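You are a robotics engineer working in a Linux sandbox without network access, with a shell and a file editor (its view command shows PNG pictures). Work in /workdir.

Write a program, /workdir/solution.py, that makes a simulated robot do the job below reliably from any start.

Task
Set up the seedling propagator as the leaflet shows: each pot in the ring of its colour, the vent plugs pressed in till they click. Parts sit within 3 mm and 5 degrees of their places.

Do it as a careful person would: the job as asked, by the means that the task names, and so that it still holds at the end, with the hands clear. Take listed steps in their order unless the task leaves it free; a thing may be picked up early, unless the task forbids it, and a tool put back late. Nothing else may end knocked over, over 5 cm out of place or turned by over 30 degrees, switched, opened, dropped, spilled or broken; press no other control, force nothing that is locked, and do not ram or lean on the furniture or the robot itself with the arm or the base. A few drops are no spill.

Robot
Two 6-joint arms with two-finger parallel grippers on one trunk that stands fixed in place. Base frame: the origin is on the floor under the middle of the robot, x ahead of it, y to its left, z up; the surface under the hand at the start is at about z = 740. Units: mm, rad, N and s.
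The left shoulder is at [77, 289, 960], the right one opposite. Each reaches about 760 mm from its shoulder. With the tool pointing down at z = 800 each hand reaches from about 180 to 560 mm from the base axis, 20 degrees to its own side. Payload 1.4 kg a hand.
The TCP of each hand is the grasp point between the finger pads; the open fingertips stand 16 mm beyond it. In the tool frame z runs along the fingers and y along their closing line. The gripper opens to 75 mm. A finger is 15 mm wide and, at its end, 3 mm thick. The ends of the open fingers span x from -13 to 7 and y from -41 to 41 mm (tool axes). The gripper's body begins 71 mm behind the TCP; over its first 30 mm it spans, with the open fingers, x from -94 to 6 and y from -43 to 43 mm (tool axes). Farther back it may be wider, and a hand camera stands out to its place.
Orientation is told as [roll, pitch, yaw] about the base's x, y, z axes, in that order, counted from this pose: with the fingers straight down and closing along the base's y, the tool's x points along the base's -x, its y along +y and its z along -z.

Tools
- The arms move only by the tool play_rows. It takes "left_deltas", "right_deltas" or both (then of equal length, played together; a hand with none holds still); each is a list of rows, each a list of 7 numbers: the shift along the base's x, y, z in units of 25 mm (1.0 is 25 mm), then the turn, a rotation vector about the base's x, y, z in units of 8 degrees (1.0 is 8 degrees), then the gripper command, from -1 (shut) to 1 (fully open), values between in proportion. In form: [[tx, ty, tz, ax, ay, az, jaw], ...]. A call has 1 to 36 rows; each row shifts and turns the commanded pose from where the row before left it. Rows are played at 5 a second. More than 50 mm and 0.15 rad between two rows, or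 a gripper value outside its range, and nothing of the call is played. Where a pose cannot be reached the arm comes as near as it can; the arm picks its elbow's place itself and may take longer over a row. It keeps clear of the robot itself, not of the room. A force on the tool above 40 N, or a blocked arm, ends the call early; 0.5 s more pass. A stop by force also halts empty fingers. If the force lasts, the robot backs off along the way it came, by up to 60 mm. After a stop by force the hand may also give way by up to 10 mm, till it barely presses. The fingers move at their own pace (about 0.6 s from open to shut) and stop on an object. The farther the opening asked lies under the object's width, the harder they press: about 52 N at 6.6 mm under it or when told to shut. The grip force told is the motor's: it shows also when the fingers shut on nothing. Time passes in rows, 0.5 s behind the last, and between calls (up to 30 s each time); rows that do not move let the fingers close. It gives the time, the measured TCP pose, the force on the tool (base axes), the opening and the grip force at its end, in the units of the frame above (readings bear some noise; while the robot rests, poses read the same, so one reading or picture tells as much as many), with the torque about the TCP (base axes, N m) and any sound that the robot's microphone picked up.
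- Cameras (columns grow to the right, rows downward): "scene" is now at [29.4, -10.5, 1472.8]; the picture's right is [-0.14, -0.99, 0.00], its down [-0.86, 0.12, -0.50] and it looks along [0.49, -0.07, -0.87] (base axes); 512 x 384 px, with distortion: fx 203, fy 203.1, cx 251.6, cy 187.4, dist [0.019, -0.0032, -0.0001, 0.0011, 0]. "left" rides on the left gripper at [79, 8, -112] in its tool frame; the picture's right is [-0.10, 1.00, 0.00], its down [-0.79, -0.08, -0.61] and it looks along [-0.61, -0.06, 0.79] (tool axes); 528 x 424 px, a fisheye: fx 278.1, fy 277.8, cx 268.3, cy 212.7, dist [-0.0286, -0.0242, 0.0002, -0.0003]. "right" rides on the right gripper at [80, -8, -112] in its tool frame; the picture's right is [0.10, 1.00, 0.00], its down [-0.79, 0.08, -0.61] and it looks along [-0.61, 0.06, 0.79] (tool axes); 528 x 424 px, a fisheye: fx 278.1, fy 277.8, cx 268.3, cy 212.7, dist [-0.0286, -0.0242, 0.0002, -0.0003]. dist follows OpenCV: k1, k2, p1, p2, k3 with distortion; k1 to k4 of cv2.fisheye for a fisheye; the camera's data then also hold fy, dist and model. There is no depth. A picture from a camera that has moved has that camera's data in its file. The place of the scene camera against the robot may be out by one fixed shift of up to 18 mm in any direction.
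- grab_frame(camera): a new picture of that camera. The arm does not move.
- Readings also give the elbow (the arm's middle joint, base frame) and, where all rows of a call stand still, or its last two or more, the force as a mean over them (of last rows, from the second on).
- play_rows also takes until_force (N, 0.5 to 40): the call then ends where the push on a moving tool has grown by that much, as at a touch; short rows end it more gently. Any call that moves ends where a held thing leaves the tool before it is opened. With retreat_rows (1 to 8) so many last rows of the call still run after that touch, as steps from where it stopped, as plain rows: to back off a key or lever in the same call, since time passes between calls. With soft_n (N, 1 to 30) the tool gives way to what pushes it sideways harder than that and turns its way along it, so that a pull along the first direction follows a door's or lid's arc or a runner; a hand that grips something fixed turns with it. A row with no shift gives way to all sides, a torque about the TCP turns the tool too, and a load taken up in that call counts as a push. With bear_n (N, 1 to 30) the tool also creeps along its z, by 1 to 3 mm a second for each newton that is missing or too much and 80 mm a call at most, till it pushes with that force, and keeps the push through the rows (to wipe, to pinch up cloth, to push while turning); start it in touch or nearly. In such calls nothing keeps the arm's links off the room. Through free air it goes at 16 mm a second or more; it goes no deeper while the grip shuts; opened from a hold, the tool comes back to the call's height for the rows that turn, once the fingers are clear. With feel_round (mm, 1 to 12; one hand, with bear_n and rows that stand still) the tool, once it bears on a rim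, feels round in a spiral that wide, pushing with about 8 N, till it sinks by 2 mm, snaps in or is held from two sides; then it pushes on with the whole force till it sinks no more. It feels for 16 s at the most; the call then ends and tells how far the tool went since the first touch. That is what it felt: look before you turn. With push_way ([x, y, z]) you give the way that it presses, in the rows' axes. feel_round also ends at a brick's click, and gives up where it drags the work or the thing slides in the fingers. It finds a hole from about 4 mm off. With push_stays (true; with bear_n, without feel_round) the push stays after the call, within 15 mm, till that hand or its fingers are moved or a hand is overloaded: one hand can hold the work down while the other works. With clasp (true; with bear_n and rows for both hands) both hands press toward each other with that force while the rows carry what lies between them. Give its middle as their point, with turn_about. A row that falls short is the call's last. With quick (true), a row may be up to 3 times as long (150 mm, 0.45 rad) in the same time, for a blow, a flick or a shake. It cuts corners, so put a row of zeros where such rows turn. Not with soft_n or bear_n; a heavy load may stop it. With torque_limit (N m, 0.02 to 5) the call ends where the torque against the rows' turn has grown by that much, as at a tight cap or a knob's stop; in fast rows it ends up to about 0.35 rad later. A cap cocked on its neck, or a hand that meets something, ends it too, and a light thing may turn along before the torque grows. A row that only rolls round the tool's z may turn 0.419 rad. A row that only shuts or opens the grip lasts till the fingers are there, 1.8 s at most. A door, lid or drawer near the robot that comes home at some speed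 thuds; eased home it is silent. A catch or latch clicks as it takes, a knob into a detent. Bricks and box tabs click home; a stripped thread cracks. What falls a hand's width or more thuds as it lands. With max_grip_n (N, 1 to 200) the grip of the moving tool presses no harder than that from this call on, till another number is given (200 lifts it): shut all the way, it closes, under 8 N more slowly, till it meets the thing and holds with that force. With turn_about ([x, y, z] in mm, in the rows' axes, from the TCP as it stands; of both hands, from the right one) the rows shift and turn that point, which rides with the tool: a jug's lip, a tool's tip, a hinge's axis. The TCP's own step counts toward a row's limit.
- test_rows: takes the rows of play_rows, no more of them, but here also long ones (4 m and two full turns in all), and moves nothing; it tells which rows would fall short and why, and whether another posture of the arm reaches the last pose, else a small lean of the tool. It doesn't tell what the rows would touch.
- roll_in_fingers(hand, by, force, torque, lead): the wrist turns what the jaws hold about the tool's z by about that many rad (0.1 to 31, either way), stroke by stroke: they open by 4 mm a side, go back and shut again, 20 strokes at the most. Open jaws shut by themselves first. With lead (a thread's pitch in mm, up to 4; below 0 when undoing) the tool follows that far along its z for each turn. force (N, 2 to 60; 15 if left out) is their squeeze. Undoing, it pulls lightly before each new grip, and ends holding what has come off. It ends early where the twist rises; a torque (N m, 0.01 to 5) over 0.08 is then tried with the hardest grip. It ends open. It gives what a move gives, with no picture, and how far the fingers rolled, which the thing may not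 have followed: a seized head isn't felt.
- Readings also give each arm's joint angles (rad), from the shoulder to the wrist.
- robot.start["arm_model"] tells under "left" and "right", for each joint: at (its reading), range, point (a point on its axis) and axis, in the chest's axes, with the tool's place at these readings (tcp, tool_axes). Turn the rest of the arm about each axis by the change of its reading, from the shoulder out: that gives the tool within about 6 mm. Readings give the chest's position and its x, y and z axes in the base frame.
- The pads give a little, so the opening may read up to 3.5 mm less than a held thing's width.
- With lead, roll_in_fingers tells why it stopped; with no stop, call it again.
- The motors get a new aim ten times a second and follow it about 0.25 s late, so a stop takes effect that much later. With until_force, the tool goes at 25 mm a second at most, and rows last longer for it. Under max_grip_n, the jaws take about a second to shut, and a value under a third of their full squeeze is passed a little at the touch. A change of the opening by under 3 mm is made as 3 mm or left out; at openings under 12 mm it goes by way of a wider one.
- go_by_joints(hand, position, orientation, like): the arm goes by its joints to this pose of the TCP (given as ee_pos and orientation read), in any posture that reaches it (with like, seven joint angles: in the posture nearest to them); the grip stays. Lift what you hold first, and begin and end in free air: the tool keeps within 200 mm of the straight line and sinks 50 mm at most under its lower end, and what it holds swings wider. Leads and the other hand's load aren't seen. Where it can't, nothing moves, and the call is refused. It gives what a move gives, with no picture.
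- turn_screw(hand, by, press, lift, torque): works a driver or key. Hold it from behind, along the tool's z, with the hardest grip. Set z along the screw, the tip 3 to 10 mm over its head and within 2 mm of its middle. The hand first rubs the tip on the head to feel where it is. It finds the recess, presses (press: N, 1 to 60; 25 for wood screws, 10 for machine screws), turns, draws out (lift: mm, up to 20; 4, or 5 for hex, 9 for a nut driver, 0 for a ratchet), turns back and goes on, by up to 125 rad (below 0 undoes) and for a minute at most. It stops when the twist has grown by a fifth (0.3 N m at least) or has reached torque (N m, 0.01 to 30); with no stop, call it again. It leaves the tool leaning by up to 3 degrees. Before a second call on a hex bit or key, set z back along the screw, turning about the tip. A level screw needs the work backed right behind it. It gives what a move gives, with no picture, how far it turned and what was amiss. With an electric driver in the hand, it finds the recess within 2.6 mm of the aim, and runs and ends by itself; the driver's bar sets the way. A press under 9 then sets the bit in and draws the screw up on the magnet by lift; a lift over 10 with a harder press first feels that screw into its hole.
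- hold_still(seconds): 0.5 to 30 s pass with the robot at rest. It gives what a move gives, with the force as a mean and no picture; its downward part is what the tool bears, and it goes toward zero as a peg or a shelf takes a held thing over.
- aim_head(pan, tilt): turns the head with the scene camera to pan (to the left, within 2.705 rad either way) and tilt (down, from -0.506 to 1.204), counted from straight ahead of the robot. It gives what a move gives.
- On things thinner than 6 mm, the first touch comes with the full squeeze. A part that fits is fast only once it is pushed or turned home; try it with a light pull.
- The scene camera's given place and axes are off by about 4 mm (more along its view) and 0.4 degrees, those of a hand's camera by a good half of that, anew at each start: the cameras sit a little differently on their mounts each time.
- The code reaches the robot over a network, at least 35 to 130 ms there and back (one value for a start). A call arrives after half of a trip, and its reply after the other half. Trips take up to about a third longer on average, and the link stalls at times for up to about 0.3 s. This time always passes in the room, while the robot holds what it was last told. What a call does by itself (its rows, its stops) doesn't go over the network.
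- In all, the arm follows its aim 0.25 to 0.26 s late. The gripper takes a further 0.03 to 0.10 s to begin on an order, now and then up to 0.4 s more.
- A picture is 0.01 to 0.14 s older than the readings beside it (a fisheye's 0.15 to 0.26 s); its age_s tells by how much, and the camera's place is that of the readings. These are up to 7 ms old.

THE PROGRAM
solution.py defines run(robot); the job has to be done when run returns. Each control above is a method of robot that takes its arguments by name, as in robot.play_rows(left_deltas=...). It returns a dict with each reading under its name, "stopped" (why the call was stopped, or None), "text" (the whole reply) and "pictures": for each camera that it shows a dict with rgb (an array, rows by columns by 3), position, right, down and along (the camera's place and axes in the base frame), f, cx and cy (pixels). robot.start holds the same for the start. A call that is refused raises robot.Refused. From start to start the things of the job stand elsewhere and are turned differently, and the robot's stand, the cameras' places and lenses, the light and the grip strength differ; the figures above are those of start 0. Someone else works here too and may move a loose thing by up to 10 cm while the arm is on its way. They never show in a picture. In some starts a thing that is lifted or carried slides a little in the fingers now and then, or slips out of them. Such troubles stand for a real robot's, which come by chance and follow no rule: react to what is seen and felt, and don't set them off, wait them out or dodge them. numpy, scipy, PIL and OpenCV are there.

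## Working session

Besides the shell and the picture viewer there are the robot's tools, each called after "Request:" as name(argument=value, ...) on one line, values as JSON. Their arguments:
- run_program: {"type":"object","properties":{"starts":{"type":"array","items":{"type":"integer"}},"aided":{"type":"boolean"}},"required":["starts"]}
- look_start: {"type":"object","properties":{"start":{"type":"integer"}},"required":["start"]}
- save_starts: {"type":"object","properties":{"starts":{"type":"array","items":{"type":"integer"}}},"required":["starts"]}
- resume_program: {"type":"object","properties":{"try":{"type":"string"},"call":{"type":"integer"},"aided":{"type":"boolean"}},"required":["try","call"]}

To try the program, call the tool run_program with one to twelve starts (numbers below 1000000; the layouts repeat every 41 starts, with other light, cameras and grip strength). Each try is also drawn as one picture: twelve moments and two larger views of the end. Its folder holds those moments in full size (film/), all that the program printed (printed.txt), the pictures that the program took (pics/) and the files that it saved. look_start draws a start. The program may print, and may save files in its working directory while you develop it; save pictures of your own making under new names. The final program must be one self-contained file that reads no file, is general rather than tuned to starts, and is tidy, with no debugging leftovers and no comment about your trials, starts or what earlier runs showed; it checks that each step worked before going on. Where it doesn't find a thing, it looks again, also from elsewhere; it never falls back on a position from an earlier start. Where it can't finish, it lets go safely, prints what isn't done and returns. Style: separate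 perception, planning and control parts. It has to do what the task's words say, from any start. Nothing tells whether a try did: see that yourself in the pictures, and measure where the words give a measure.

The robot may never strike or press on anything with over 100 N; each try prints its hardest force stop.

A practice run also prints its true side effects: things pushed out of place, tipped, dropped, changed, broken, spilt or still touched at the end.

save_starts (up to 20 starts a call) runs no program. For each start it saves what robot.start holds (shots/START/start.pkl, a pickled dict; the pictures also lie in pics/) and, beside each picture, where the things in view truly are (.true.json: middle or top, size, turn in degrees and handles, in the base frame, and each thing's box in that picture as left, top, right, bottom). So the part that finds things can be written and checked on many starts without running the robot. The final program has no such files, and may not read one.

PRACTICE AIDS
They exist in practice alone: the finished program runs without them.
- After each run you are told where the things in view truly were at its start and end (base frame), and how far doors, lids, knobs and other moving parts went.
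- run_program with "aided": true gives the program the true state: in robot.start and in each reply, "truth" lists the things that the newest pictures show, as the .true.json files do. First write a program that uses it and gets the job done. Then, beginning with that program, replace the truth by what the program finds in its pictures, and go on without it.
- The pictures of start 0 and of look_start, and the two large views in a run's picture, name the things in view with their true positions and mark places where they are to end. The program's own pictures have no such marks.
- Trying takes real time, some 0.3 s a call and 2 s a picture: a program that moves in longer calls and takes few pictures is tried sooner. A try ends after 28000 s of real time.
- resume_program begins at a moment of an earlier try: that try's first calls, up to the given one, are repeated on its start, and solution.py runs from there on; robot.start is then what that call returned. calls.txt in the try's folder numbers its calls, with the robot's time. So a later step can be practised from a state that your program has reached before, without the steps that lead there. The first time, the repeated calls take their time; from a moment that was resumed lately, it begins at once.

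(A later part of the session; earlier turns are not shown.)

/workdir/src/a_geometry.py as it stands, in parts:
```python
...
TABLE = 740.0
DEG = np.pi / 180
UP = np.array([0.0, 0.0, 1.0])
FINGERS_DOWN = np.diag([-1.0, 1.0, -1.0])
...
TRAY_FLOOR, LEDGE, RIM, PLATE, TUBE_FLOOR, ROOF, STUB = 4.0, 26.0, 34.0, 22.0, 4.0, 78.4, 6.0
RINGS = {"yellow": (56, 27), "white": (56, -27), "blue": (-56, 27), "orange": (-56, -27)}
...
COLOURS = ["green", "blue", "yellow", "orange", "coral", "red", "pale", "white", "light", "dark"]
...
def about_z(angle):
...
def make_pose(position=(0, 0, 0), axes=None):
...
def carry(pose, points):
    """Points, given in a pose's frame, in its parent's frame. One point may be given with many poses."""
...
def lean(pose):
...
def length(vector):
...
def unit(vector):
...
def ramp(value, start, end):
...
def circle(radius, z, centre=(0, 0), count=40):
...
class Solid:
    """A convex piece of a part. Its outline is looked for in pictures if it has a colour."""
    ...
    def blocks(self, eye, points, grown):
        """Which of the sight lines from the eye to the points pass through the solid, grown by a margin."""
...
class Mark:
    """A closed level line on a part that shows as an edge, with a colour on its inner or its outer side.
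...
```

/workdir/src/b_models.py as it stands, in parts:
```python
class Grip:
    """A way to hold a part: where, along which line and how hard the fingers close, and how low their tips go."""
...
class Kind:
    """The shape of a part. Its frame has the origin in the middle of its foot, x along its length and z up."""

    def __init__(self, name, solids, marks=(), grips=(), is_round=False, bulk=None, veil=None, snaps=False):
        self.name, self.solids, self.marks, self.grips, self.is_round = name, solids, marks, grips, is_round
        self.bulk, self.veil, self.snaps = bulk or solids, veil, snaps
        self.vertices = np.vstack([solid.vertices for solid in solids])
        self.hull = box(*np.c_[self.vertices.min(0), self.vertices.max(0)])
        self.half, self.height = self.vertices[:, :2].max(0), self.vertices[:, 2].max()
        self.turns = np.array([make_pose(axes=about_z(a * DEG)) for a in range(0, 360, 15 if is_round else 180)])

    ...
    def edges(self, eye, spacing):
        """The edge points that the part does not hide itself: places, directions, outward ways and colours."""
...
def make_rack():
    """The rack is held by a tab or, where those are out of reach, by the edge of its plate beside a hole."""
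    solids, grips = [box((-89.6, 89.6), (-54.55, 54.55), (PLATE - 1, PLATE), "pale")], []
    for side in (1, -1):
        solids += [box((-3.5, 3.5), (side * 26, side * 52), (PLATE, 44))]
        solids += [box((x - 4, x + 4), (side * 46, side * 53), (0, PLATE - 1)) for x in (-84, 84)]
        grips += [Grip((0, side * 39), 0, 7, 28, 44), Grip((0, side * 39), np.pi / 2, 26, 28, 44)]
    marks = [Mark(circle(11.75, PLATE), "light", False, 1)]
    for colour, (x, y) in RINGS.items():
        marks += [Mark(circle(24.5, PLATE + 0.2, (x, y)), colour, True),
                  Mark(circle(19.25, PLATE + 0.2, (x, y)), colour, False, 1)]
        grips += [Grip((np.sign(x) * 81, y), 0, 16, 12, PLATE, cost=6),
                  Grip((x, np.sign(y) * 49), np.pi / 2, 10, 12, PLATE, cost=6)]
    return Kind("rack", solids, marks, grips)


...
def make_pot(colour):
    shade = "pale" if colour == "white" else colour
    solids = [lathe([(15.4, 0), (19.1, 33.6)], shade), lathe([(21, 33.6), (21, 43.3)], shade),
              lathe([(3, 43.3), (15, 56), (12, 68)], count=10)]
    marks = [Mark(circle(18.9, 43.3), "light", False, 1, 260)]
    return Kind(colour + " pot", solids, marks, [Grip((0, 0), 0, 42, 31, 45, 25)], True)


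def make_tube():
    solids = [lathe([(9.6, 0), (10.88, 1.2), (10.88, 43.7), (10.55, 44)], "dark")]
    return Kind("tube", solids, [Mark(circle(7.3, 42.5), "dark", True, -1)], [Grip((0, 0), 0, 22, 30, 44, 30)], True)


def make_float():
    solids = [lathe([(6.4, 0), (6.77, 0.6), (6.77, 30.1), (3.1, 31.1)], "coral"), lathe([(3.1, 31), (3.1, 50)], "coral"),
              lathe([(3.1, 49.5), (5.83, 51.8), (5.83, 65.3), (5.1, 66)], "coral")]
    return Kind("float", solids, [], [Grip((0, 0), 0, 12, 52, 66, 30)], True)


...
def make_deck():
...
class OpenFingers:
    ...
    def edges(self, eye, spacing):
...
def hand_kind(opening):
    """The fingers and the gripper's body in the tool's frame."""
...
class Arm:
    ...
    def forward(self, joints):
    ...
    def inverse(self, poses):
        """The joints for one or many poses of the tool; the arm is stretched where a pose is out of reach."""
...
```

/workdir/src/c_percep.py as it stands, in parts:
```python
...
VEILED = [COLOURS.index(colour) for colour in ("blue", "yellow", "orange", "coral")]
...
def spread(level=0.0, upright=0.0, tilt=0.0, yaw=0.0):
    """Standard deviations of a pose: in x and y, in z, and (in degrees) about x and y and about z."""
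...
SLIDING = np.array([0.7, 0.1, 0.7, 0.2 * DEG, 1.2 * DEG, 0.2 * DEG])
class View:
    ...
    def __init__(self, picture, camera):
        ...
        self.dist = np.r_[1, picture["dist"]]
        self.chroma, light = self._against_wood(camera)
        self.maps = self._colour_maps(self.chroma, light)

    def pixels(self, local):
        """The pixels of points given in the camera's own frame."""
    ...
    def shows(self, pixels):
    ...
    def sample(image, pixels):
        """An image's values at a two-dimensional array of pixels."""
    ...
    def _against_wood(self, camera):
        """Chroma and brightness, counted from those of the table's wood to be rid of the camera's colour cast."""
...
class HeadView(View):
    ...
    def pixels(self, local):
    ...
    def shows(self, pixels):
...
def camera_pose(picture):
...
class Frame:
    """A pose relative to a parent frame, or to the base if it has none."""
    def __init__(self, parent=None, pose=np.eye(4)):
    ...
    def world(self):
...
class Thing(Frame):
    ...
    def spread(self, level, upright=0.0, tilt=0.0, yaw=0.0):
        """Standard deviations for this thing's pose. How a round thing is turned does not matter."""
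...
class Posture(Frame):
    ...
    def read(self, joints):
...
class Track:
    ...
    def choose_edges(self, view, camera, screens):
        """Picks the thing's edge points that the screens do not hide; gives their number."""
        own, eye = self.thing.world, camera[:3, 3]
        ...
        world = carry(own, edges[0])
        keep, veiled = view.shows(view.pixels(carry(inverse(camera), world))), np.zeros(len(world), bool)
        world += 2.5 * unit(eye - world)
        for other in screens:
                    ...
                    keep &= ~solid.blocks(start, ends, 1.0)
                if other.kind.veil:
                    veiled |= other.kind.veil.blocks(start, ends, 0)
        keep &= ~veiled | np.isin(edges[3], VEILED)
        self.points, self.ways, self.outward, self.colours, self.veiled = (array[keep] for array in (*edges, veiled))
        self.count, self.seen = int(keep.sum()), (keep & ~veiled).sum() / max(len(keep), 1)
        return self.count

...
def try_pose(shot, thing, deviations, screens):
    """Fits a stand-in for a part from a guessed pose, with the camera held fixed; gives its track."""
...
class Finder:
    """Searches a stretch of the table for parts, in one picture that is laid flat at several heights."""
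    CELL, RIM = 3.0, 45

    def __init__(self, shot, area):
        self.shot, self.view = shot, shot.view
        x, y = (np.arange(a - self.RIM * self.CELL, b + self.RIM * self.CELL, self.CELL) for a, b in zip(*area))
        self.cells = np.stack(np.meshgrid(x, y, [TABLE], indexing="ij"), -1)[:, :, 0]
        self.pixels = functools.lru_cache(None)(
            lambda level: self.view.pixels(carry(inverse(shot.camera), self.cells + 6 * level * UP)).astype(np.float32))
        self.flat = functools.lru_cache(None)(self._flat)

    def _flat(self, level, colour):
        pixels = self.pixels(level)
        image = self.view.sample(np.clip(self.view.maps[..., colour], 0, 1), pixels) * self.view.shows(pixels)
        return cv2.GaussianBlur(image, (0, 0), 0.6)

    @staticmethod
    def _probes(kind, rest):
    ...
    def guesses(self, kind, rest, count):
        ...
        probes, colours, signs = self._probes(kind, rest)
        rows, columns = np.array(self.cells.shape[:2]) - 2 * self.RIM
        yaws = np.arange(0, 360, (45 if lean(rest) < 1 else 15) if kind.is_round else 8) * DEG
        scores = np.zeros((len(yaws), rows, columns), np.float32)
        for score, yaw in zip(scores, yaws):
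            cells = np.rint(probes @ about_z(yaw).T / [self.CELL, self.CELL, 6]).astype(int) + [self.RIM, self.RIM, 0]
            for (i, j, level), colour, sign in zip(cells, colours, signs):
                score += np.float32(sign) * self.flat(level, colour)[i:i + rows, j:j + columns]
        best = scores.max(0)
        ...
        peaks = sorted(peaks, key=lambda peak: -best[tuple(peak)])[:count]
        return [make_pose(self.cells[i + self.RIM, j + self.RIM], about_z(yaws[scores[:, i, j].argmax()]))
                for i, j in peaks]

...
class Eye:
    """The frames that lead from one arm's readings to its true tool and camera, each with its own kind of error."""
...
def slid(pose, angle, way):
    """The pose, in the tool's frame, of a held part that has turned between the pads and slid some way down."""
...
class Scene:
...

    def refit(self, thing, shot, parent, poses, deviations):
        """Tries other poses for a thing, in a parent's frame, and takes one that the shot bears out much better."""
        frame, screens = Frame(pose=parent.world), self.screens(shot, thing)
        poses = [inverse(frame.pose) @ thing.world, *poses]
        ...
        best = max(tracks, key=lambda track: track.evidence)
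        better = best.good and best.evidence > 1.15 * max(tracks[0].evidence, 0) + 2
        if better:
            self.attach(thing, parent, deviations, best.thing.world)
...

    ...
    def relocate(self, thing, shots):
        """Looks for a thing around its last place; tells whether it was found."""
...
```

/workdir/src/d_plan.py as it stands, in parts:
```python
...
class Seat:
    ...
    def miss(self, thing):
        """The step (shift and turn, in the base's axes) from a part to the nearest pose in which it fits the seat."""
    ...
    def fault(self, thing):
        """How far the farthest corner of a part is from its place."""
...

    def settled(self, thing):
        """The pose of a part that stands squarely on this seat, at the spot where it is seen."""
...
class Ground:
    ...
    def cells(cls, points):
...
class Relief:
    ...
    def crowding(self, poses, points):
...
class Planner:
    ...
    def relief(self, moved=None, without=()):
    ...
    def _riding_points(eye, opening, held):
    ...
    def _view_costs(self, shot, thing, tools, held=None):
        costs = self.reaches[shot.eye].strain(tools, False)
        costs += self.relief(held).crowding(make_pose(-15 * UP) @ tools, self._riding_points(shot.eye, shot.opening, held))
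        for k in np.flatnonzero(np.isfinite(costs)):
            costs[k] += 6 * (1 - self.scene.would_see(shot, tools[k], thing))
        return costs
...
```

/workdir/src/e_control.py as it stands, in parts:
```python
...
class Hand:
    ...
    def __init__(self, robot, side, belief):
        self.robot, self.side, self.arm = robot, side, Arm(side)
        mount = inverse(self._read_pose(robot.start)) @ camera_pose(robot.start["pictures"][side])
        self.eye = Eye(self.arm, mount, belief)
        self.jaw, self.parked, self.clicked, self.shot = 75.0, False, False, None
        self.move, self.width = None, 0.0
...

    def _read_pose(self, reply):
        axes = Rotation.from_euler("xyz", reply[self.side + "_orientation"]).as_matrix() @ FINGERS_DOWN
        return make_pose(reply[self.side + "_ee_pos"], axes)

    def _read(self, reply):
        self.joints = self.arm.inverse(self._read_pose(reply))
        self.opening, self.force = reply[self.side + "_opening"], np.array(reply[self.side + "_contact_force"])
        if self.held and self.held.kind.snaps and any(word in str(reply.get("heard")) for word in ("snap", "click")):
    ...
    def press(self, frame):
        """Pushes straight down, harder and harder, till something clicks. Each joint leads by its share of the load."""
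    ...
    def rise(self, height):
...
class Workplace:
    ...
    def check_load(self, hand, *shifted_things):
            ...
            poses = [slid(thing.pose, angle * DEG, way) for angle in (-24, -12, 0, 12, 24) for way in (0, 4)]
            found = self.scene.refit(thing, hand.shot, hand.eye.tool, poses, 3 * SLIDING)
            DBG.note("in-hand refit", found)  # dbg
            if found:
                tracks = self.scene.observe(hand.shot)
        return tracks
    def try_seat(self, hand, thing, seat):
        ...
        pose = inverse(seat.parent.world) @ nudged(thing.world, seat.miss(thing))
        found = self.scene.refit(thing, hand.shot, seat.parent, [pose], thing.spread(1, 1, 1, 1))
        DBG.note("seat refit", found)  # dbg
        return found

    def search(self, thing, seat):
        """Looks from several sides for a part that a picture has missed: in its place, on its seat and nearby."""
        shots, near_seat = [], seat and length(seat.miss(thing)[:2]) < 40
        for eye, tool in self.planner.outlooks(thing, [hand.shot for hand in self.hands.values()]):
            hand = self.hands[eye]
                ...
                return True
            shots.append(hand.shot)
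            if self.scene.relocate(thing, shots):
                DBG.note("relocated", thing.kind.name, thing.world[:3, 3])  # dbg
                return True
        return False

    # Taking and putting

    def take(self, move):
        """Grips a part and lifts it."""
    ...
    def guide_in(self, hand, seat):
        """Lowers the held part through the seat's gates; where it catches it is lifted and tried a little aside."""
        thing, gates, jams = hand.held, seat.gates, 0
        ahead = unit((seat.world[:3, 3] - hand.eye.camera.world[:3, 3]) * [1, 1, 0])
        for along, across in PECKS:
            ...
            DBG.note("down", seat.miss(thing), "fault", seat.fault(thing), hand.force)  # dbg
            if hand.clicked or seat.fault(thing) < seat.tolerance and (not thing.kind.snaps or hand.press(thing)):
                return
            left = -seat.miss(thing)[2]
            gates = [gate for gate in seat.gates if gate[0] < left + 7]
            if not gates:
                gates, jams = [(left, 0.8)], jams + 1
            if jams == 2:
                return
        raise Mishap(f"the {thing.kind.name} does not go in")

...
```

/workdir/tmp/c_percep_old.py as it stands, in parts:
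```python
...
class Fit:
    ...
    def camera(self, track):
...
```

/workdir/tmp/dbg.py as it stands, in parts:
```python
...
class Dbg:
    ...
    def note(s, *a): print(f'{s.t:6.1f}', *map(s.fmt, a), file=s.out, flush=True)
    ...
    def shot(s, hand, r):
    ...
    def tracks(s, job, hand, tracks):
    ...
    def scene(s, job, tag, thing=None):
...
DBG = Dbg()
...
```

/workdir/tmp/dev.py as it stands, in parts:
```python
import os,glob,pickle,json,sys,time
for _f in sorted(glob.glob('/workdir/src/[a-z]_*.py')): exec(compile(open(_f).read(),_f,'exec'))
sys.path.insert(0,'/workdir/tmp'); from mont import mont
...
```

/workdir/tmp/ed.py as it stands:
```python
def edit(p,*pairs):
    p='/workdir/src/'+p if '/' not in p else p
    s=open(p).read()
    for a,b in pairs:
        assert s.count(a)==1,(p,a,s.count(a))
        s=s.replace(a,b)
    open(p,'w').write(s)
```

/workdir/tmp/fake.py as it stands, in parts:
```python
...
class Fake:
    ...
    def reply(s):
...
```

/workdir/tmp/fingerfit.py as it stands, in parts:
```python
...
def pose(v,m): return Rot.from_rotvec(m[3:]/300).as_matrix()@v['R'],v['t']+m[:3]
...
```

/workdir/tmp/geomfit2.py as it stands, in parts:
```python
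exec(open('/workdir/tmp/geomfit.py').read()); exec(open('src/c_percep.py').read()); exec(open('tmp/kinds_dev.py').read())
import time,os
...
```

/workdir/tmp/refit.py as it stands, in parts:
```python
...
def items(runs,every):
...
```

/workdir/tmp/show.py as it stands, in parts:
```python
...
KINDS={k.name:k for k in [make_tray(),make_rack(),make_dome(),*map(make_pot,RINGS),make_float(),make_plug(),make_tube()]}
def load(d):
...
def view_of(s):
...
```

View /workdir/tmp/m.png

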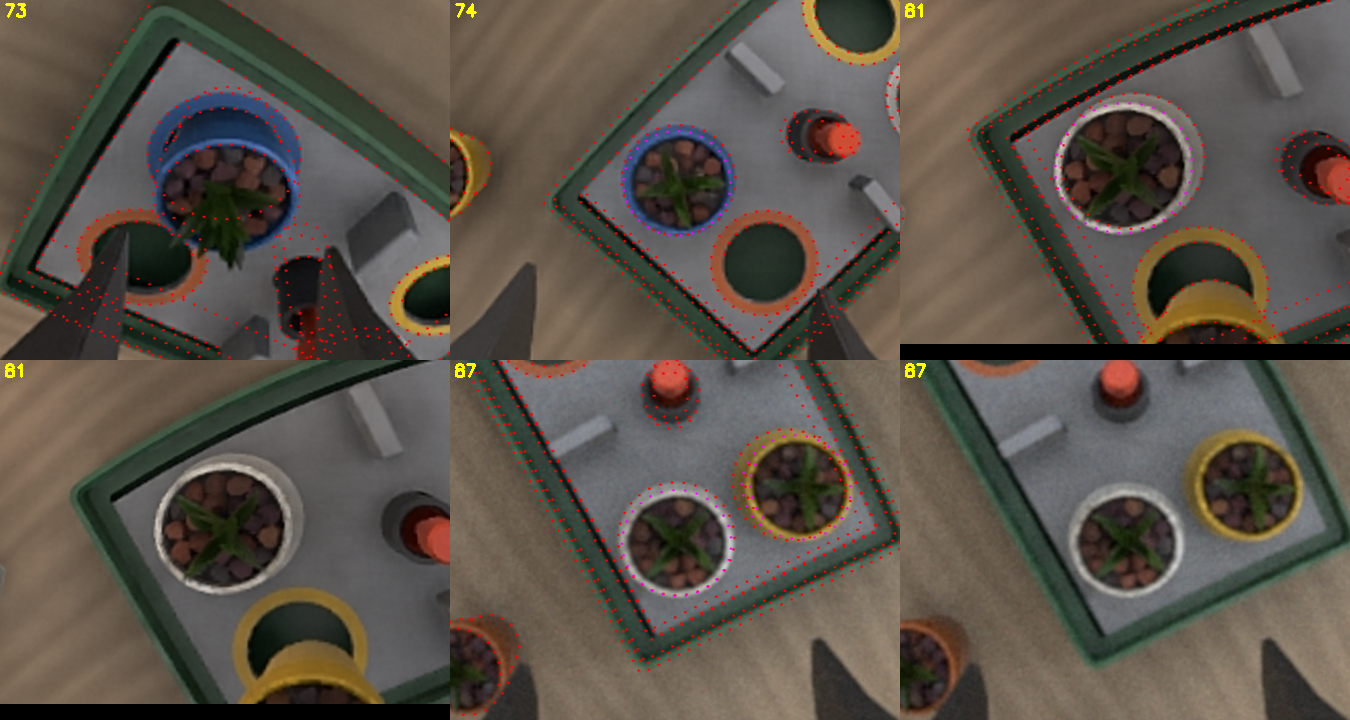

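```bash
cd /workdir && export OMP_NUM_THREADS=1 OPENBLAS_NUM_THREADS=1 && cp -r src tmp/src_016 && cat > tmp/seatedtest.py <<'E'
import sys; args=sys.argv[1:]; __name__='x'
exec(open('/workdir/tmp/show.py').read())
res=collections.defaultdict(list)
for run in args:
    S=load('runs/'+run)
    for n,s in S.items():
        if 'things' not in s or n%2: continue
        things=[Thing(KINDS[name],pose=T) for name,T,*_ in s['things']]; by={t.kind.name:t for t in things}
        rack=by['rack']
        if length(rack.pose[:3,3]-by['tray'].pose[:3,3])>7 or length(by['dome'].pose[:2,3]-rack.pose[:2,3])<150 or length(s['cam'][:3,3]-rack.pose[:3,3])>330: continue
        class Sh: view=view_of(s); camera=s['cam']
        hand=Thing(hand_kind(round(s['opening'])),pose=s['tool'])
        for c,xy in RINGS.items():
            pot=by[c+' pot']; seat=rack.pose@make_pose([*xy,0]); d=length(pot.pose[:3,3]-seat[:3,3])
            if 6<d<70: continue
            k=try_pose(Sh,Thing(pot.kind,pose=seat),spread(1.5,1,1),[t for t in things if t is not pot]+[hand,Thing(make_deck())])
            if k.in_view>0.5: res[c,d<=6].append(k.match)
            else: res[c,d<=6,'hid'].append(0)
for key in sorted(k for k in res if len(k)==2):
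    v=np.array(res[key]); print(key,len(v),'hidden',len(res[(*key,'hid')]),np.percentile(v,[0,5,25,50,75,95,100]))
E
python tmp/seatedtest.py 016_start3 016_start11 015_start24
cat > /tmp/e.py <<'E'
exec(open('tmp/ed.py').read())
edit('b_models.py',
("""    def __init__(self, name, solids, marks=(), grips=(), is_round=False, bulk=None, veil=None, snaps=False):
        self.name, self.solids, self.marks, self.grips, self.is_round = name, solids, marks, grips, is_round
        self.bulk, self.veil, self.snaps = bulk or solids, veil, snaps
""","""    def __init__(self, name, solids, marks=(), grips=(), is_round=False, bulk=None, veil=None, backdrops=(), snaps=False):
        self.name, self.solids, self.marks, self.grips, self.is_round = name, solids, marks, grips, is_round
        self.bulk, self.veil, self.backdrops, self.snaps = bulk or solids, veil, backdrops, snaps
"""),
("""    return Kind("rack", solids, marks, grips)""",
"""    rings = [Solid(np.vstack([circle(24.5, z, RINGS[colour], 16) for z in (PLATE - 1, PLATE)]), colour) for colour in RINGS]
    return Kind("rack", solids, marks, grips, backdrops=[solids[0], *rings])"""),
("""    marks = [Mark(circle(18.9, 43.3), "light", False, 1, 260)]
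""","""    marks = [Mark(circle(18.9, 43.3), colour, False, within=260)]
    if colour == "white":
        marks.append(Mark(circle(21, 43.3), colour, True, within=260))
"""))
edit('c_percep.py',
("""                if other.kind.veil:
                    veiled |= other.kind.veil.blocks(start, ends, 0)
""","""                if other.kind.veil:
                    veiled |= other.kind.veil.blocks(start, ends, 0)
            for backdrop in other.kind.backdrops if self.thing.kind.is_round else ():
                keep &= (edges[3] != COLOURS.index(backdrop.colour)) | ~backdrop.blocks(start, 2 * ends - start, 0)
"""))
E
python /tmp/e.py; python tmp/seatedtest.py 016_start3 016_start11 015_start24
```

```text
Traceback (most recent call last):
  File "/workdir/tmp/seatedtest.py", line 5, in <module>
    S=load('runs/'+run)
  File "<string>", line 5, in load
FileNotFoundError: [Errno 2] No such file or directory: 'runs/015_start24/log.pkl'
Traceback (most recent call last):
  File "/workdir/tmp/seatedtest.py", line 5, in <module>
    S=load('runs/'+run)
  File "<string>", line 5, in load
FileNotFoundError: [Errno 2] No such file or directory: 'runs/015_start24/log.pkl'
```

```bash
cd /workdir && export OMP_NUM_THREADS=1 OPENBLAS_NUM_THREADS=1 && sed -i "s#glob.glob('/workdir/src/\[a-z\]_\*.py')#glob.glob(os.environ.get('SRC','/workdir/src')+'/[a-z]_*.py')#" tmp/dev.py && ls runs/01[2-5]*/log.pkl; (SRC=tmp/src_016 python tmp/seatedtest.py 016_start3 016_start11 012_start24 012_start3 > /tmp/a.txt 2>&1 & python tmp/seatedtest.py 016_start3 016_start11 012_start24 012_start3; wait; cat /tmp/a.txt)
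```

```text
runs/012_start11/log.pkl
runs/012_start24/log.pkl
runs/012_start3/log.pkl
('blue', np.False_) 31 hidden 53 [0.   0.   0.05 0.08 0.12 0.28 0.39]
('blue', np.True_) 13 hidden 20 [0.4  0.41 0.72 0.89 0.92 0.95 0.96]
('orange', np.False_) 43 hidden 71 [0.   0.   0.03 0.06 0.41 0.66 1.  ]
('orange', np.True_) 2 hidden 4 [0.42 0.44 0.54 0.66 0.78 0.87 0.9 ]
('white', np.False_) 5 hidden 71 [0.06 0.08 0.16 0.33 0.34 0.87 1.  ]
('white', np.True_) 6 hidden 34 [0.96 0.96 0.97 1.   1.   1.   1.  ]
('yellow', np.False_) 13 hidden 62 [0.   0.02 0.04 0.06 0.08 0.22 0.29]
('yellow', np.True_) 11 hidden 28 [0.61 0.66 0.77 0.81 0.86 0.93 0.96]
('blue', np.False_) 64 hidden 20 [0.06 0.14 0.2  0.28 0.55 0.74 0.92]
('blue', np.True_) 20 hidden 13 [0.03 0.16 0.6  0.7  0.73 0.8  0.81]
('orange', np.False_) 90 hidden 24 [0.04 0.06 0.25 0.55 0.69 0.79 0.94]
('orange', np.True_) 4 hidden 2 [0.59 0.6  0.67 0.71 0.75 0.84 0.86]
('white', np.False_) 54 hidden 22 [0.07 0.1  0.13 0.17 0.22 0.28 0.41]
('white', np.True_) 28 hidden 12 [0.1  0.15 0.41 0.63 0.72 0.78 0.81]
('yellow', np.False_) 55 hidden 20 [0.07 0.12 0.22 0.63 0.71 0.77 0.8 ]
('yellow', np.True_) 20 hidden 19 [0.68 0.68 0.75 0.79 0.84 0.86 0.86]
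```

```bash
cd /workdir && export OMP_NUM_THREADS=1 OPENBLAS_NUM_THREADS=1 && cat > /tmp/e.py <<'E'
exec(open('tmp/ed.py').read())
edit('c_percep.py',
("""            for backdrop in other.kind.backdrops if self.thing.kind.is_round else ():
                keep &= (edges[3] != COLOURS.index(backdrop.colour)) | ~backdrop.blocks(start, 2 * ends - start, 0)
        keep &= ~veiled | np.isin(edges[3], VEILED)
""","""            for backdrop in other.kind.backdrops if self.thing.kind.is_round else ():
                mute |= (edges[3] == COLOURS.index(backdrop.colour)) & backdrop.blocks(start, 2 * ends - start, 0)
        self.seen = (keep & ~veiled).sum() / max(len(keep), 1)
        keep &= ~mute & (~veiled | np.isin(edges[3], VEILED))
"""),
("""        self.count, self.seen = int(keep.sum()), (keep & ~veiled).sum() / max(len(keep), 1)
""","""        self.count = int(keep.sum())
"""),
("""        keep, veiled = view.shows(view.pixels(carry(inverse(camera), world))), np.zeros(len(world), bool)
""","""        keep = view.shows(view.pixels(carry(inverse(camera), world)))
        veiled, mute = np.zeros((2, len(world)), bool)
"""),
('''"""Picks the thing's edge points that the screens do not hide; gives their number."""''','''"""Picks the edge points that are neither hidden nor seen against their own colour; gives their number."""'''))
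E
python /tmp/e.py; sed -i 's/^            if k.in_view>0.5: res/            if k.in_view>0.5 and (k.match<0.6 if d<=6 else k.match>0.45): print(run,n,c,round(d),k.count,round(k.match,2),round(k.in_view,2))\n&/' tmp/seatedtest.py; python tmp/seatedtest.py 016_start3 016_start11 012_start24 012_start3
```

```text
016_start3 36 orange 152 56 0.51 1.0
016_start3 58 white 242 58 1.0 1.0
016_start3 68 orange 174 38 1.0 1.0
016_start3 70 orange 173 87 0.97 1.0
016_start3 74 orange 171 72 0.65 1.0
016_start3 82 orange 171 35 0.53 1.0
016_start3 84 orange 171 32 0.51 1.0
016_start3 86 orange 171 33 0.54 1.0
016_start3 92 orange 172 30 1.0 0.67
016_start3 94 orange 172 34 0.7 0.65
016_start3 120 blue 1 26 0.56 0.91
016_start11 44 yellow 198 31 0.97 1.0
016_start11 54 blue 170 30 1.0 1.0
016_start11 86 orange 156 17 0.87 0.67
016_start11 98 orange 3 33 0.42 0.93
012_start24 28 yellow 151 15 0.84 0.65
012_start24 28 blue 256 16 0.96 0.71
012_start24 30 yellow 152 20 0.55 0.83
012_start24 30 blue 256 25 0.67 1.0
012_start24 40 orange 383 14 0.99 0.61
012_start24 44 orange 382 14 0.98 0.61
012_start24 46 yellow 152 14 0.46 0.58
012_start24 46 blue 257 34 0.97 1.0
012_start24 46 orange 383 14 1.0 0.61
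012_start24 64 orange 382 15 0.72 0.64
012_start24 78 orange 383 24 0.96 1.0
012_start24 80 orange 383 55 0.66 1.0
012_start24 82 blue 1 33 0.4 0.95
012_start24 82 orange 383 48 0.63 1.0
012_start24 92 orange 1 23 0.54 0.75
012_start3 22 orange 151 57 0.63 1.0
012_start3 30 orange 149 16 0.99 0.71
012_start3 32 orange 149 23 0.63 0.96
012_start3 34 orange 149 24 0.57 0.99
012_start3 36 orange 149 22 0.65 0.93
012_start3 38 orange 149 24 0.47 0.99
012_start3 40 blue 406 17 0.48 0.7
012_start3 40 orange 149 21 0.73 0.89
012_start3 48 yellow 311 14 0.99 0.61
012_start3 52 yellow 311 13 0.99 0.56
012_start3 54 yellow 310 20 0.67 0.86
012_start3 74 orange 150 14 1.0 0.61
012_start3 76 orange 150 18 0.63 0.77
012_start3 78 orange 151 17 0.6 0.73
012_start3 88 orange 150 18 0.88 0.79
012_start3 90 orange 150 38 0.63 0.99
012_start3 92 yellow 1 17 0.3 0.53
012_start3 92 blue 2 35 0.41 0.93
012_start3 92 orange 150 30 0.55 1.0
('blue', np.False_) 51 hidden 33 [0.   0.   0.06 0.1  0.17 0.82 1.  ]
('blue', np.True_) 19 hidden 14 [0.4  0.41 0.74 0.89 0.94 0.98 1.  ]
('orange', np.False_) 66 hidden 48 [0.   0.   0.04 0.13 0.64 1.   1.  ]
('orange', np.True_) 4 hidden 2 [0.42 0.44 0.51 0.72 0.9  0.9  0.9 ]
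('white', np.False_) 36 hidden 40 [0.06 0.1  0.17 0.25 0.32 0.4  1.  ]
('white', np.True_) 26 hidden 14 [0.78 0.86 0.97 1.   1.   1.   1.  ]
('yellow', np.False_) 36 hidden 39 [0.   0.02 0.06 0.14 0.25 0.97 0.99]
('yellow', np.True_) 19 hidden 20 [0.3  0.58 0.75 0.8  0.88 1.   1.  ]
```

```bash
cd /workdir && export OMP_NUM_THREADS=1 OPENBLAS_NUM_THREADS=1 && cat > /tmp/e.py <<'E'
exec(open('tmp/ed.py').read())
edit('c_percep.py',
('''    CELL, RIM = 3.0, 45

    def __init__(self, shot, area):
        self.shot, self.view = shot, shot.view
        x, y = (np.arange(a - self.RIM * self.CELL, b + self.RIM * self.CELL, self.CELL) for a, b in zip(*area))
        self.cells = np.stack(np.meshgrid(x, y, [TABLE], indexing="ij"), -1)[:, :, 0]
        self.pixels = functools.lru_cache(None)(
            lambda level: self.view.pixels(carry(inverse(shot.camera), self.cells + 6 * level * UP)).astype(np.float32))
        self.flat = functools.lru_cache(None)(self._flat)

    def _flat(self, level, colour):
        pixels = self.pixels(level)
        image = self.view.sample(np.clip(self.view.maps[..., colour], 0, 1), pixels) * self.view.shows(pixels)
        return cv2.GaussianBlur(image, (0, 0), 0.6)
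''','''    CELL, LEVEL, RIM, COARSE = 3.0, 6.0, 45, 4

    def __init__(self, shot, area):
        self.shot, self.view, self.corner = shot, shot.view, np.r_[area[0], TABLE]
        nodes = (np.arange(0, (b - a) / self.CELL + 2 * self.RIM, self.COARSE) for a, b in zip(*area))
        x, y = ((cells + (self.COARSE - 1) / 2 - self.RIM) * self.CELL for cells in nodes)
        self.nodes = self.corner + np.stack(np.meshgrid(x, y, [0], indexing="ij"), -1)[:, :, 0]

    def _flat(self, level, colour):
        """How much of a colour each cell of a level plane has."""
        pixels = self.view.pixels(carry(inverse(self.shot.camera), self.nodes + self.LEVEL * level * UP))
        pixels = cv2.resize(pixels.astype(np.float32), None, fx=self.COARSE, fy=self.COARSE)
        image = np.clip(self.view.maps[..., colour], 0, 1) * self.view.field
        return cv2.GaussianBlur(self.view.sample(image, pixels), (0, 0), 0.6)
'''),
('''        rows, columns = np.array(self.cells.shape[:2]) - 2 * self.RIM
''','''        rows, columns = self.COARSE * np.array(self.nodes.shape[:2]) - 2 * self.RIM
        flat = functools.lru_cache(maxsize=None)(self._flat)
'''),
('''[self.CELL, self.CELL, 6]).astype(int) + [self.RIM, self.RIM, 0]
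            for (i, j, level), colour, sign in zip(cells, colours, signs):
                score += np.float32(sign) * self.flat(level, colour)[i:i + rows, j:j + columns]''',
'''[self.CELL, self.CELL, self.LEVEL]).astype(int)
            for (i, j, level), colour, sign in zip(cells + [self.RIM, self.RIM, 0], colours, signs):
                score += np.float32(sign) * flat(level, colour)[i:i + rows, j:j + columns]'''),
('''        return [make_pose(self.cells[i + self.RIM, j + self.RIM], about_z(yaws[scores[:, i, j].argmax()]))
''','''        return [make_pose(self.corner + [self.CELL * i, self.CELL * j, 0], about_z(yaws[scores[:, i, j].argmax()]))
'''),
('''        self.chroma, light = self._against_wood(camera)
''','''        self.field = self.shows(np.indices(self.size).T)
        self.chroma, light = self._against_wood(camera)
'''))
edit('e_control.py',
('''        mount = inverse(self._read_pose(robot.start)) @ camera_pose(robot.start["pictures"][side])
        self.eye = Eye(self.arm, mount, belief)
''','''        tool = self.arm.forward(self._read_joints(robot.start))
        self.eye = Eye(self.arm, inverse(tool) @ camera_pose(robot.start["pictures"][side]), belief)
'''),
('''    def _read_pose(self, reply):
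        axes = Rotation.from_euler("xyz", reply[self.side + "_orientation"]).as_matrix() @ FINGERS_DOWN
        return make_pose(reply[self.side + "_ee_pos"], axes)
''','''    def _read_joints(self, reply):
        """The third of the seven readings belongs to no joint of these arms."""
        return np.delete(reply[self.side + "_joint angles"], 2)
'''),
('''        self.joints = self.arm.inverse(self._read_pose(reply))
''','''        self.joints = self._read_joints(reply)
'''))
E
python /tmp/e.py; (SRC=tmp/src_016 /usr/bin/time -f "%M kB" python tmp/dettest.py 3 > /tmp/a.txt 2>&1 & /usr/bin/time -f "%M kB" python tmp/dettest.py 3; wait; cat /tmp/a.txt); ls runs/010*  -d; cat tmp/fake.py
```

```text
bash: line 221: /usr/bin/time: No such file or directory
runs/010_start0
runs/010_start12
runs/010_start15
runs/010_start17
runs/010_start26
runs/010_start5
# control-flow test: kinematic robot with dead bands, perception stubbed out
import os,sys,pickle
exec(open('/workdir/tmp/dev.py').read()); d=f'/tmp/fk{sys.argv[1]}'; os.makedirs(d,exist_ok=True); os.chdir(d); exec(open('/workdir/tmp/dbg.py').read())
class Fake:
    class Refused(Exception): pass
    def __init__(s,n):
        s.start=pickle.load(open(f'/workdir/shots/{n}/start.pkl','rb')); s.n=n; s.t=0; s.calls=0; s.pics=0
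        s.cmd={a:tool_of(s.start,a) for a in('left','right')}; s.q={a:Arm(a).inverse(s.cmd[a]) for a in s.cmd}; s.op={a:75 for a in s.cmd}; s.width=0; s.low=1e9
    def reply(s):
        r=dict(time=s.t,stopped=None,text='',heard='snap' if s.click else None,pictures=s.start['pictures'])
        for a in s.cmd:
            T=Arm(a).forward(s.q[a]); r[a+'_ee_pos']=T[:3,3]; r[a+'_orientation']=Rotation.from_matrix(T[:3,:3]@FINGERS_DOWN).as_euler('xyz'); r[a+'_opening']=s.op[a]; r[a+'_contact_force']=[0,0,0]
        return r
    click=False
    def play_rows(s,left_deltas=None,right_deltas=None,**kw):
        s.calls+=1
        for a,rows in(('left',left_deltas),('right',right_deltas)):
            if rows is None: continue
            assert 1<=len(rows)<=36; A=Arm(a)
            for r in rows:
                r=np.array(r); assert length(r[:3])*25<=50 and length(r[3:6])*8*DEG<=0.15 and -1<=r[6]<=1 and np.isfinite(r).all()
                s.cmd[a]=nudged(s.cmd[a],np.r_[r[:3]*25,r[3:6]*8*DEG]); g=A.inverse(s.cmd[a])
                if A.margin(g)<-0.01: print('LIMIT',g)
                B=Hand.BAND; s.q[a]=np.clip(s.q[a],g-B,g+B); s.t+=0.2
                s.op[a]=(r[6]+1)*37.5 or s.width
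        s.t+=0.6; return s.reply()
    def grab_frame(s,camera): s.pics+=1; return s.reply()
    def aim_head(s,**k): return s.reply()
def _obs(self,shot):
    out={}
    for t in self.things: k=out[t]=Track(t); k.count=200; k.match=k.fill=k.seen=0.9
    self.doubted.clear()
    return out
def _survey(self,shots):
    T=truth(R.n)
    for t in self.parts:
        k=next(i for i,(n,_) in enumerate(T) if n==t.kind.name); self.attach(t,None,spread(1),T.pop(k)[1])
def _refit(self,thing,shot,parent,poses,dev): self.attach(thing,parent,dev,parent.world@poses[0]); return True
Scene.observe=_obs; Scene.survey=_survey; Scene.calibrate=lambda s,shot:True; Scene.refit=_refit
_aw=View._against_wood; View._against_wood=lambda s,c:_aw(s,c) if isinstance(s,HeadView) else (np.zeros((2,2,2)),np.zeros((2,2)))
_take=Workplace.take
def take(self,move): R.width=move.grip.width; return _take(self,move)
Workplace.take=take
_press=Hand.press
def press(self,*a):
    R.click=True; r=_press(self,*a); R.click=False; return r
Hand.press=press
_lower=Hand.lower
Hand.lower=lambda s,f,m,floor:_lower(s,f,m,max(floor,0))
_mv=DBG.move
def mv(t,m): OUT.append(f'{t.kind.name[:2]}:{m.eye.arm.side[0]}{m.grip.width}/{round(np.degrees(np.arcsin(-m.hold[2,0])))}({m.cost:.1f})'+('' if m.seat.parent else '>')); _mv(t,m)
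DBG.move=mv
import io
for n in map(int,sys.argv[1:]):
    R=Fake(n); t0=time.time(); OUT=[]; b=io.StringIO()
    with contextlib.redirect_stdout(b): run(R)
    print(n,'sim',round(R.t),'calls',R.calls,'pics',R.pics,'cpu',round(time.time()-t0),*OUT,*[l for l in b.getvalue().splitlines() if not l.startswith(('leaflet','The prop'))],flush=True)bash: /usr/bin/time: No such file or directory
```

```bash
cd /workdir && export OMP_NUM_THREADS=1 OPENBLAS_NUM_THREADS=1 && echo "import resource; print('peak MB',resource.getrusage(resource.RUSAGE_SELF).ru_maxrss//1024)" >> tmp/dettest.py; sed -i "s/r\[a+'_opening'\]=s.op\[a\];/r[a+'_opening']=s.op[a]; r[a+'_joint angles']=np.insert(s.q[a],2,0);/" tmp/fake.py; (SRC=tmp/src_016 python tmp/dettest.py 26 > /tmp/a.txt 2>&1 & python tmp/dettest.py 26; wait; cat /tmp/a.txt)
```

```text
start 26 22 s doubted []
  tray        [ 2.9 -1.8] 0.4
  rack        [ 2.9 -2.8] 0.1
  dome        [2.4 1.4] 0.3
  yellow pot  [ 3.  -2.2]  0.75/2
  blue pot    [ 0.8 -2.9]  0.77/4
  orange pot  [ 0.9 -2.9]  0.84/4
  float       [ 1.2 -0.2]  0.93/1
  plug        [ 1.3 -0.9]  0.88/1 0.87/1 0.87/1
  plug        [0.9 1.3]  0.88/1 0.87/1 0.87/1
  white pot   [ 2.6 -2.8]  0.56/5 0.36/677 0.39/245
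  tube        [1.2 1.7]  0.85/2 0.27/307 0.33/452 0.28/208
peak MB 237
start 26 28 s doubted []
  tray        [ 2.9 -1.8] 0.4
  rack        [ 2.9 -2.8] 0.1
  dome        [2.4 1.4] 0.3
  yellow pot  [ 3.  -2.2]  0.75/2
  blue pot    [ 0.8 -2.9]  0.77/4
  orange pot  [ 0.9 -2.9]  0.84/4
  float       [ 1.2 -0.2]  0.93/1
  plug        [ 1.3 -0.9]  0.88/1 0.87/1 0.87/1
  plug        [0.9 1.3]  0.88/1 0.87/1 0.87/1
  white pot   [ 2.6 -2.8]  0.56/5 0.36/677 0.39/245
  tube        [1.2 1.7]  0.85/2 0.27/307 0.33/452 0.28/208
peak MB 736
```

```bash
cd /workdir && export OMP_NUM_THREADS=1 OPENBLAS_NUM_THREADS=1 && (python tmp/dettest.py 0 12 15 > /tmp/a.txt 2>&1 & python tmp/dettest.py 17 5; wait; cat /tmp/a.txt) | grep -E "start|white|tube|MISS|orange|yellow"
```

```text
start 17 20 s doubted []
  yellow pot  [ 0.3 -2.8]  0.83/3
  orange pot  [ 0.3 -2.8]  0.77/3
  white pot   [ 2.1 -2.1]  0.76/5 0.30/513
  tube        [ 0.9 -1.3]  0.81/1 0.35/277
start 5 24 s doubted []
  yellow pot  [ 0.2 -3.6]  0.82/4
  orange pot  [1.  0.2]  0.91/1
  white pot   [ 1.9 -2.1]  0.68/1 0.38/541
  tube        [0.1 0.4]  0.84/1 0.26/348 0.25/485 0.20/214 0.38/639 0.21/245
start 0 20 s doubted []
  yellow pot  [-0.8 -2.4]  0.78/3
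  orange pot  [-1.6 -3.1]  0.78/4
  white pot   [-0.5 -2.2]  0.72/3 0.23/751
  tube        [0.2 2.4]  0.81/4 0.31/466 0.44/566
start 12 24 s doubted []
  yellow pot  [ 2.  -1.5]  0.76/2
  orange pot  [ 1.1 -2.7]  0.82/2
  white pot   [0.1 1.3]  0.67/1 0.41/338 0.36/342 0.41/413
  tube        [0.4 3.3]  0.86/4 0.44/500 0.35/722 0.26/539 0.26/101
start 15 20 s doubted []
  yellow pot  [1.1 0.6]  0.83/1
  orange pot  [ 2.6 -2.1]  0.81/3
  MISSING plug ['0.84/1']
  white pot   [ 2. -1.]  0.65/2 0.44/582 0.33/420
  tube        [1.2 2.2]  0.83/2 0.22/350 0.22/258 0.22/268 0.08/66 0.19/217
```

```bash
cd /workdir && export OMP_NUM_THREADS=1 OPENBLAS_NUM_THREADS=1 && cat > tmp/refit2.py <<'E'
import sys; args=sys.argv[1:]; __name__='x'
exec(open('/workdir/tmp/show.py').read())
for a in args:
    run,n,name=a.split(':'); s=load('runs/'+run)[int(n)]
    things=[Thing(KINDS[k],pose=T) for k,T,*_ in s['things']]; th=min((t for t in things if t.kind.name.startswith(name)),key=lambda t:length(t.middle-s['tool'][:3,3]))
    class Sh: view=view_of(s); camera=s['cam']
    scr=[t for t in things if t is not th]+[Thing(hand_kind(round(s['opening'])),pose=s['tool'])]; fr=Frame(pose=s['tool']); own=inverse(s['tool'])@th.pose; out=[]
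    for angle,way in [(0,0)]+[(a,w) for a in(-24,-12,12,24) for w in (0,4)]+[(0,4)]:
        k=try_pose(Sh,Thing(th.kind,fr,slid(own,angle*DEG,way)),3*SLIDING,scr); out.append(f'{k.count}/{k.match:.2f}/{k.evidence:.0f}/t{lean(k.thing.world)/DEG:.0f}')
    print(a,*out)
E
grep -B1 "in-hand refit True" runs/016_start3/dbg.txt runs/016_start11/dbg.txt | cut -c1-160; python tmp/refit2.py 016_start17:59:float 016_start3:57:float 016_start11:41:tube 016_start11:42:tube 016_start17:62:float
```

```text
runs/016_start3/dbg.txt- 310.7   #58 m14 float 14/0.70 e[ 0.5  1.1 -1.3]t0.5/1 tube 22/0.77 e[ 0.2  0.2 -0.3]t0.2/0
runs/016_start3/dbg.txt: 310.7 in-hand refit True
--
runs/016_start11/dbg.txt- 201.5   #41 m3 tube 55/0.76 e[-1.8  2.6  1.1]t2.2/7 rack 460/0.99 e[ 1.1  0.8 -0.2]y-0.3t0.1/0
runs/016_start11/dbg.txt: 201.5 in-hand refit True
016_start17:59:float 20/0.65/6/t4 16/0.51/3/t25 14/0.51/2/t23 16/0.66/5/t10 16/0.52/3/t8 27/0.92/15/t22 16/0.78/7/t14 50/0.42/3/t24 50/0.42/3/t24 18/0.68/6/t6
016_start3:57:float 46/0.82/22/t0 27/0.35/0/t24 25/0.27/-2/t24 40/0.50/6/t8 42/0.41/2/t8 50/0.86/26/t1 49/0.74/19/t3 67/0.23/-8/t24 63/0.30/-3/t24 46/0.72/17/t1
016_start11:41:tube 50/0.71/18/t8 53/0.78/23/t15 40/0.84/20/t15 46/0.50/7/t6 42/0.87/22/t5 47/0.55/9/t15 42/0.68/14/t16 48/0.27/-4/t26 45/0.25/-4/t26 43/0.78/18/t7
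016_start11:42:tube 56/0.79/25/t8 47/0.56/10/t22 41/0.41/3/t23 50/0.56/11/t11 51/0.40/3/t12 56/0.85/28/t11 56/0.85/28/t12 57/0.64/16/t15 58/0.72/22/t16 38/0.73/14/t1
016_start17:62:float 76/0.53/14/t6 64/0.64/19/t30 63/0.61/16/t29 69/0.71/25/t24 69/0.71/25/t19 80/0.50/12/t7 78/0.49/11/t7 82/0.37/2/t19 82/0.37/1/t19 78/0.55/15/t7
```

```bash
cd /workdir && export OMP_NUM_THREADS=1 OPENBLAS_NUM_THREADS=1 && cat > /tmp/e.py <<'E'
exec(open('tmp/ed.py').read())
edit('b_models.py',
("[Grip((0, 0), 0, 22, 30, 44, 30)]","[Grip((0, 0), 0, 22, 30, 44)]"),
("[Grip((0, 0), 0, 12, 52, 66, 30)]","[Grip((0, 0), 0, 12, 52, 66)]"))
edit('c_percep.py',
("""    def refit(self, thing, shot, parent, poses, deviations):
        \"\"\"Tries other poses for a thing, in a parent's frame, and takes one that the shot bears out much better.\"\"\"
""","""    def refit(self, thing, shot, parent, poses, deviations, least_count=10):
        \"\"\"Tries other poses for a thing, in a parent's frame, and takes one that the shot bears out much better.\"\"\"
"""),
("""        better = best.good and best.evidence > 1.15 * max(tracks[0].evidence, 0) + 2
""","""        better = best.good and best.count >= least_count and best.evidence > 1.15 * max(tracks[0].evidence, 0) + 2
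        DBG.note("   refit", *[f"{t.count}/{t.match:.2f}/t{lean(t.thing.world) / DEG:.0f}" for t in (tracks[0], best)], better)  # dbg
"""))
edit('d_plan.py',
('''    def settled(self, thing):''','''    def has_taken(self, thing):
        """Whether a part that is still held is in far enough to be let go."""
        if thing.kind.is_round:
            return -self.miss(thing)[2] < self.gates[-1][0] / 2 and length(self.miss(thing)[:2]) < 8
        return self.fault(thing) < self.tolerance

    def settled(self, thing):'''),
("""        costs += self.relief(held).crowding(make_pose(-15 * UP) @ tools, self._riding_points(shot.eye, shot.opening, held))
""","""        costs += self.relief(held).crowding(make_pose(-15 * UP) @ tools, self._riding_points(shot.eye, shot.opening, held))
        costs += 3 * ramp(unit(carry(tools, shot.eye.camera.pose[:3, 3]) - thing.middle)[:, 2], np.cos(35 * DEG), 1)
"""))
edit('e_control.py',
("""            found = self.scene.refit(thing, hand.shot, hand.eye.tool, poses, 3 * SLIDING)
            DBG.note("in-hand refit", found)  # dbg
            if found:
""","""            if self.scene.refit(thing, hand.shot, hand.eye.tool, poses, 3 * SLIDING, least_count=40):
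"""),
("""        found = self.scene.refit(thing, hand.shot, seat.parent, [pose], thing.spread(1, 1, 1, 1))
        DBG.note("seat refit", found)  # dbg
        return found
""","""        return self.scene.refit(thing, hand.shot, seat.parent, [pose], thing.spread(1, 1, 1, 1))
"""),
("""        shots, near_seat = [], seat and length(seat.miss(thing)[:2]) < 40
""","""        shots, near_seat, glimpsed = [], seat and length(seat.miss(thing)[:2]) < 40, False
"""),
("""            shots.append(hand.shot)
            if self.scene.relocate(thing, shots):
                DBG.note("relocated", thing.kind.name, thing.world[:3, 3])  # dbg
                return True
        return False
""","""            shots.append(hand.shot)
            if self.scene.relocate(thing, shots):
                DBG.note("relocated", thing.kind.name, thing.world[:3, 3])  # dbg
                return True
            glimpsed |= track.good and thing.parent is not None
        if glimpsed:
            self.scene.doubted.discard(thing)
        return glimpsed
"""),
("""        thing, gates, jams = hand.held, seat.gates, 0
""","""        thing, gates = hand.held, seat.gates
"""),
("""            if hand.clicked or seat.fault(thing) < seat.tolerance and (not thing.kind.snaps or hand.press(thing)):
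                return
            left = -seat.miss(thing)[2]
            gates = [gate for gate in seat.gates if gate[0] < left + 7]
            if not gates:
                gates, jams = [(left, 0.8)], jams + 1
            if jams == 2:
                return
""","""            if hand.clicked or seat.has_taken(thing) and (not thing.kind.snaps or hand.press(thing)):
                return
            left = -seat.miss(thing)[2]
            gates = [gate for gate in seat.gates if gate[0] < left + 7] or seat.gates[-1:]
            hand.rise(gates[0][0] + 3 - left)
"""))
E
python /tmp/e.py; python tmp/fake.py 3 26 && python build.py
```

```text
3 sim 452 calls 222 pics 107 cpu 14 ra:r7/15(0.2) tu:l22/10(0.2) fl:r12/10(0.0) or:l42/25(1.8) wh:l42/15(0.1) ye:r42/10(0.0) bl:r42/10(0.0) do:l47/10(0.0) pl:l28/10(0.0) pl:l28/10(0.0)
26 sim 470 calls 260 pics 131 cpu 16 wh:r42/10(3.1)> ra:r16/45(19.7)> ra:r7/20(0.4) tu:r22/25(1.0) fl:r12/15(0.1) ye:r42/40(4.2) bl:r42/10(0.0) wh:r42/20(0.3) or:r42/20(0.3) do:l13/45(8.1)> do:r13/30(1.7) pl:r28/20(0.3) pl:r28/20(0.3)
2021 lines
```

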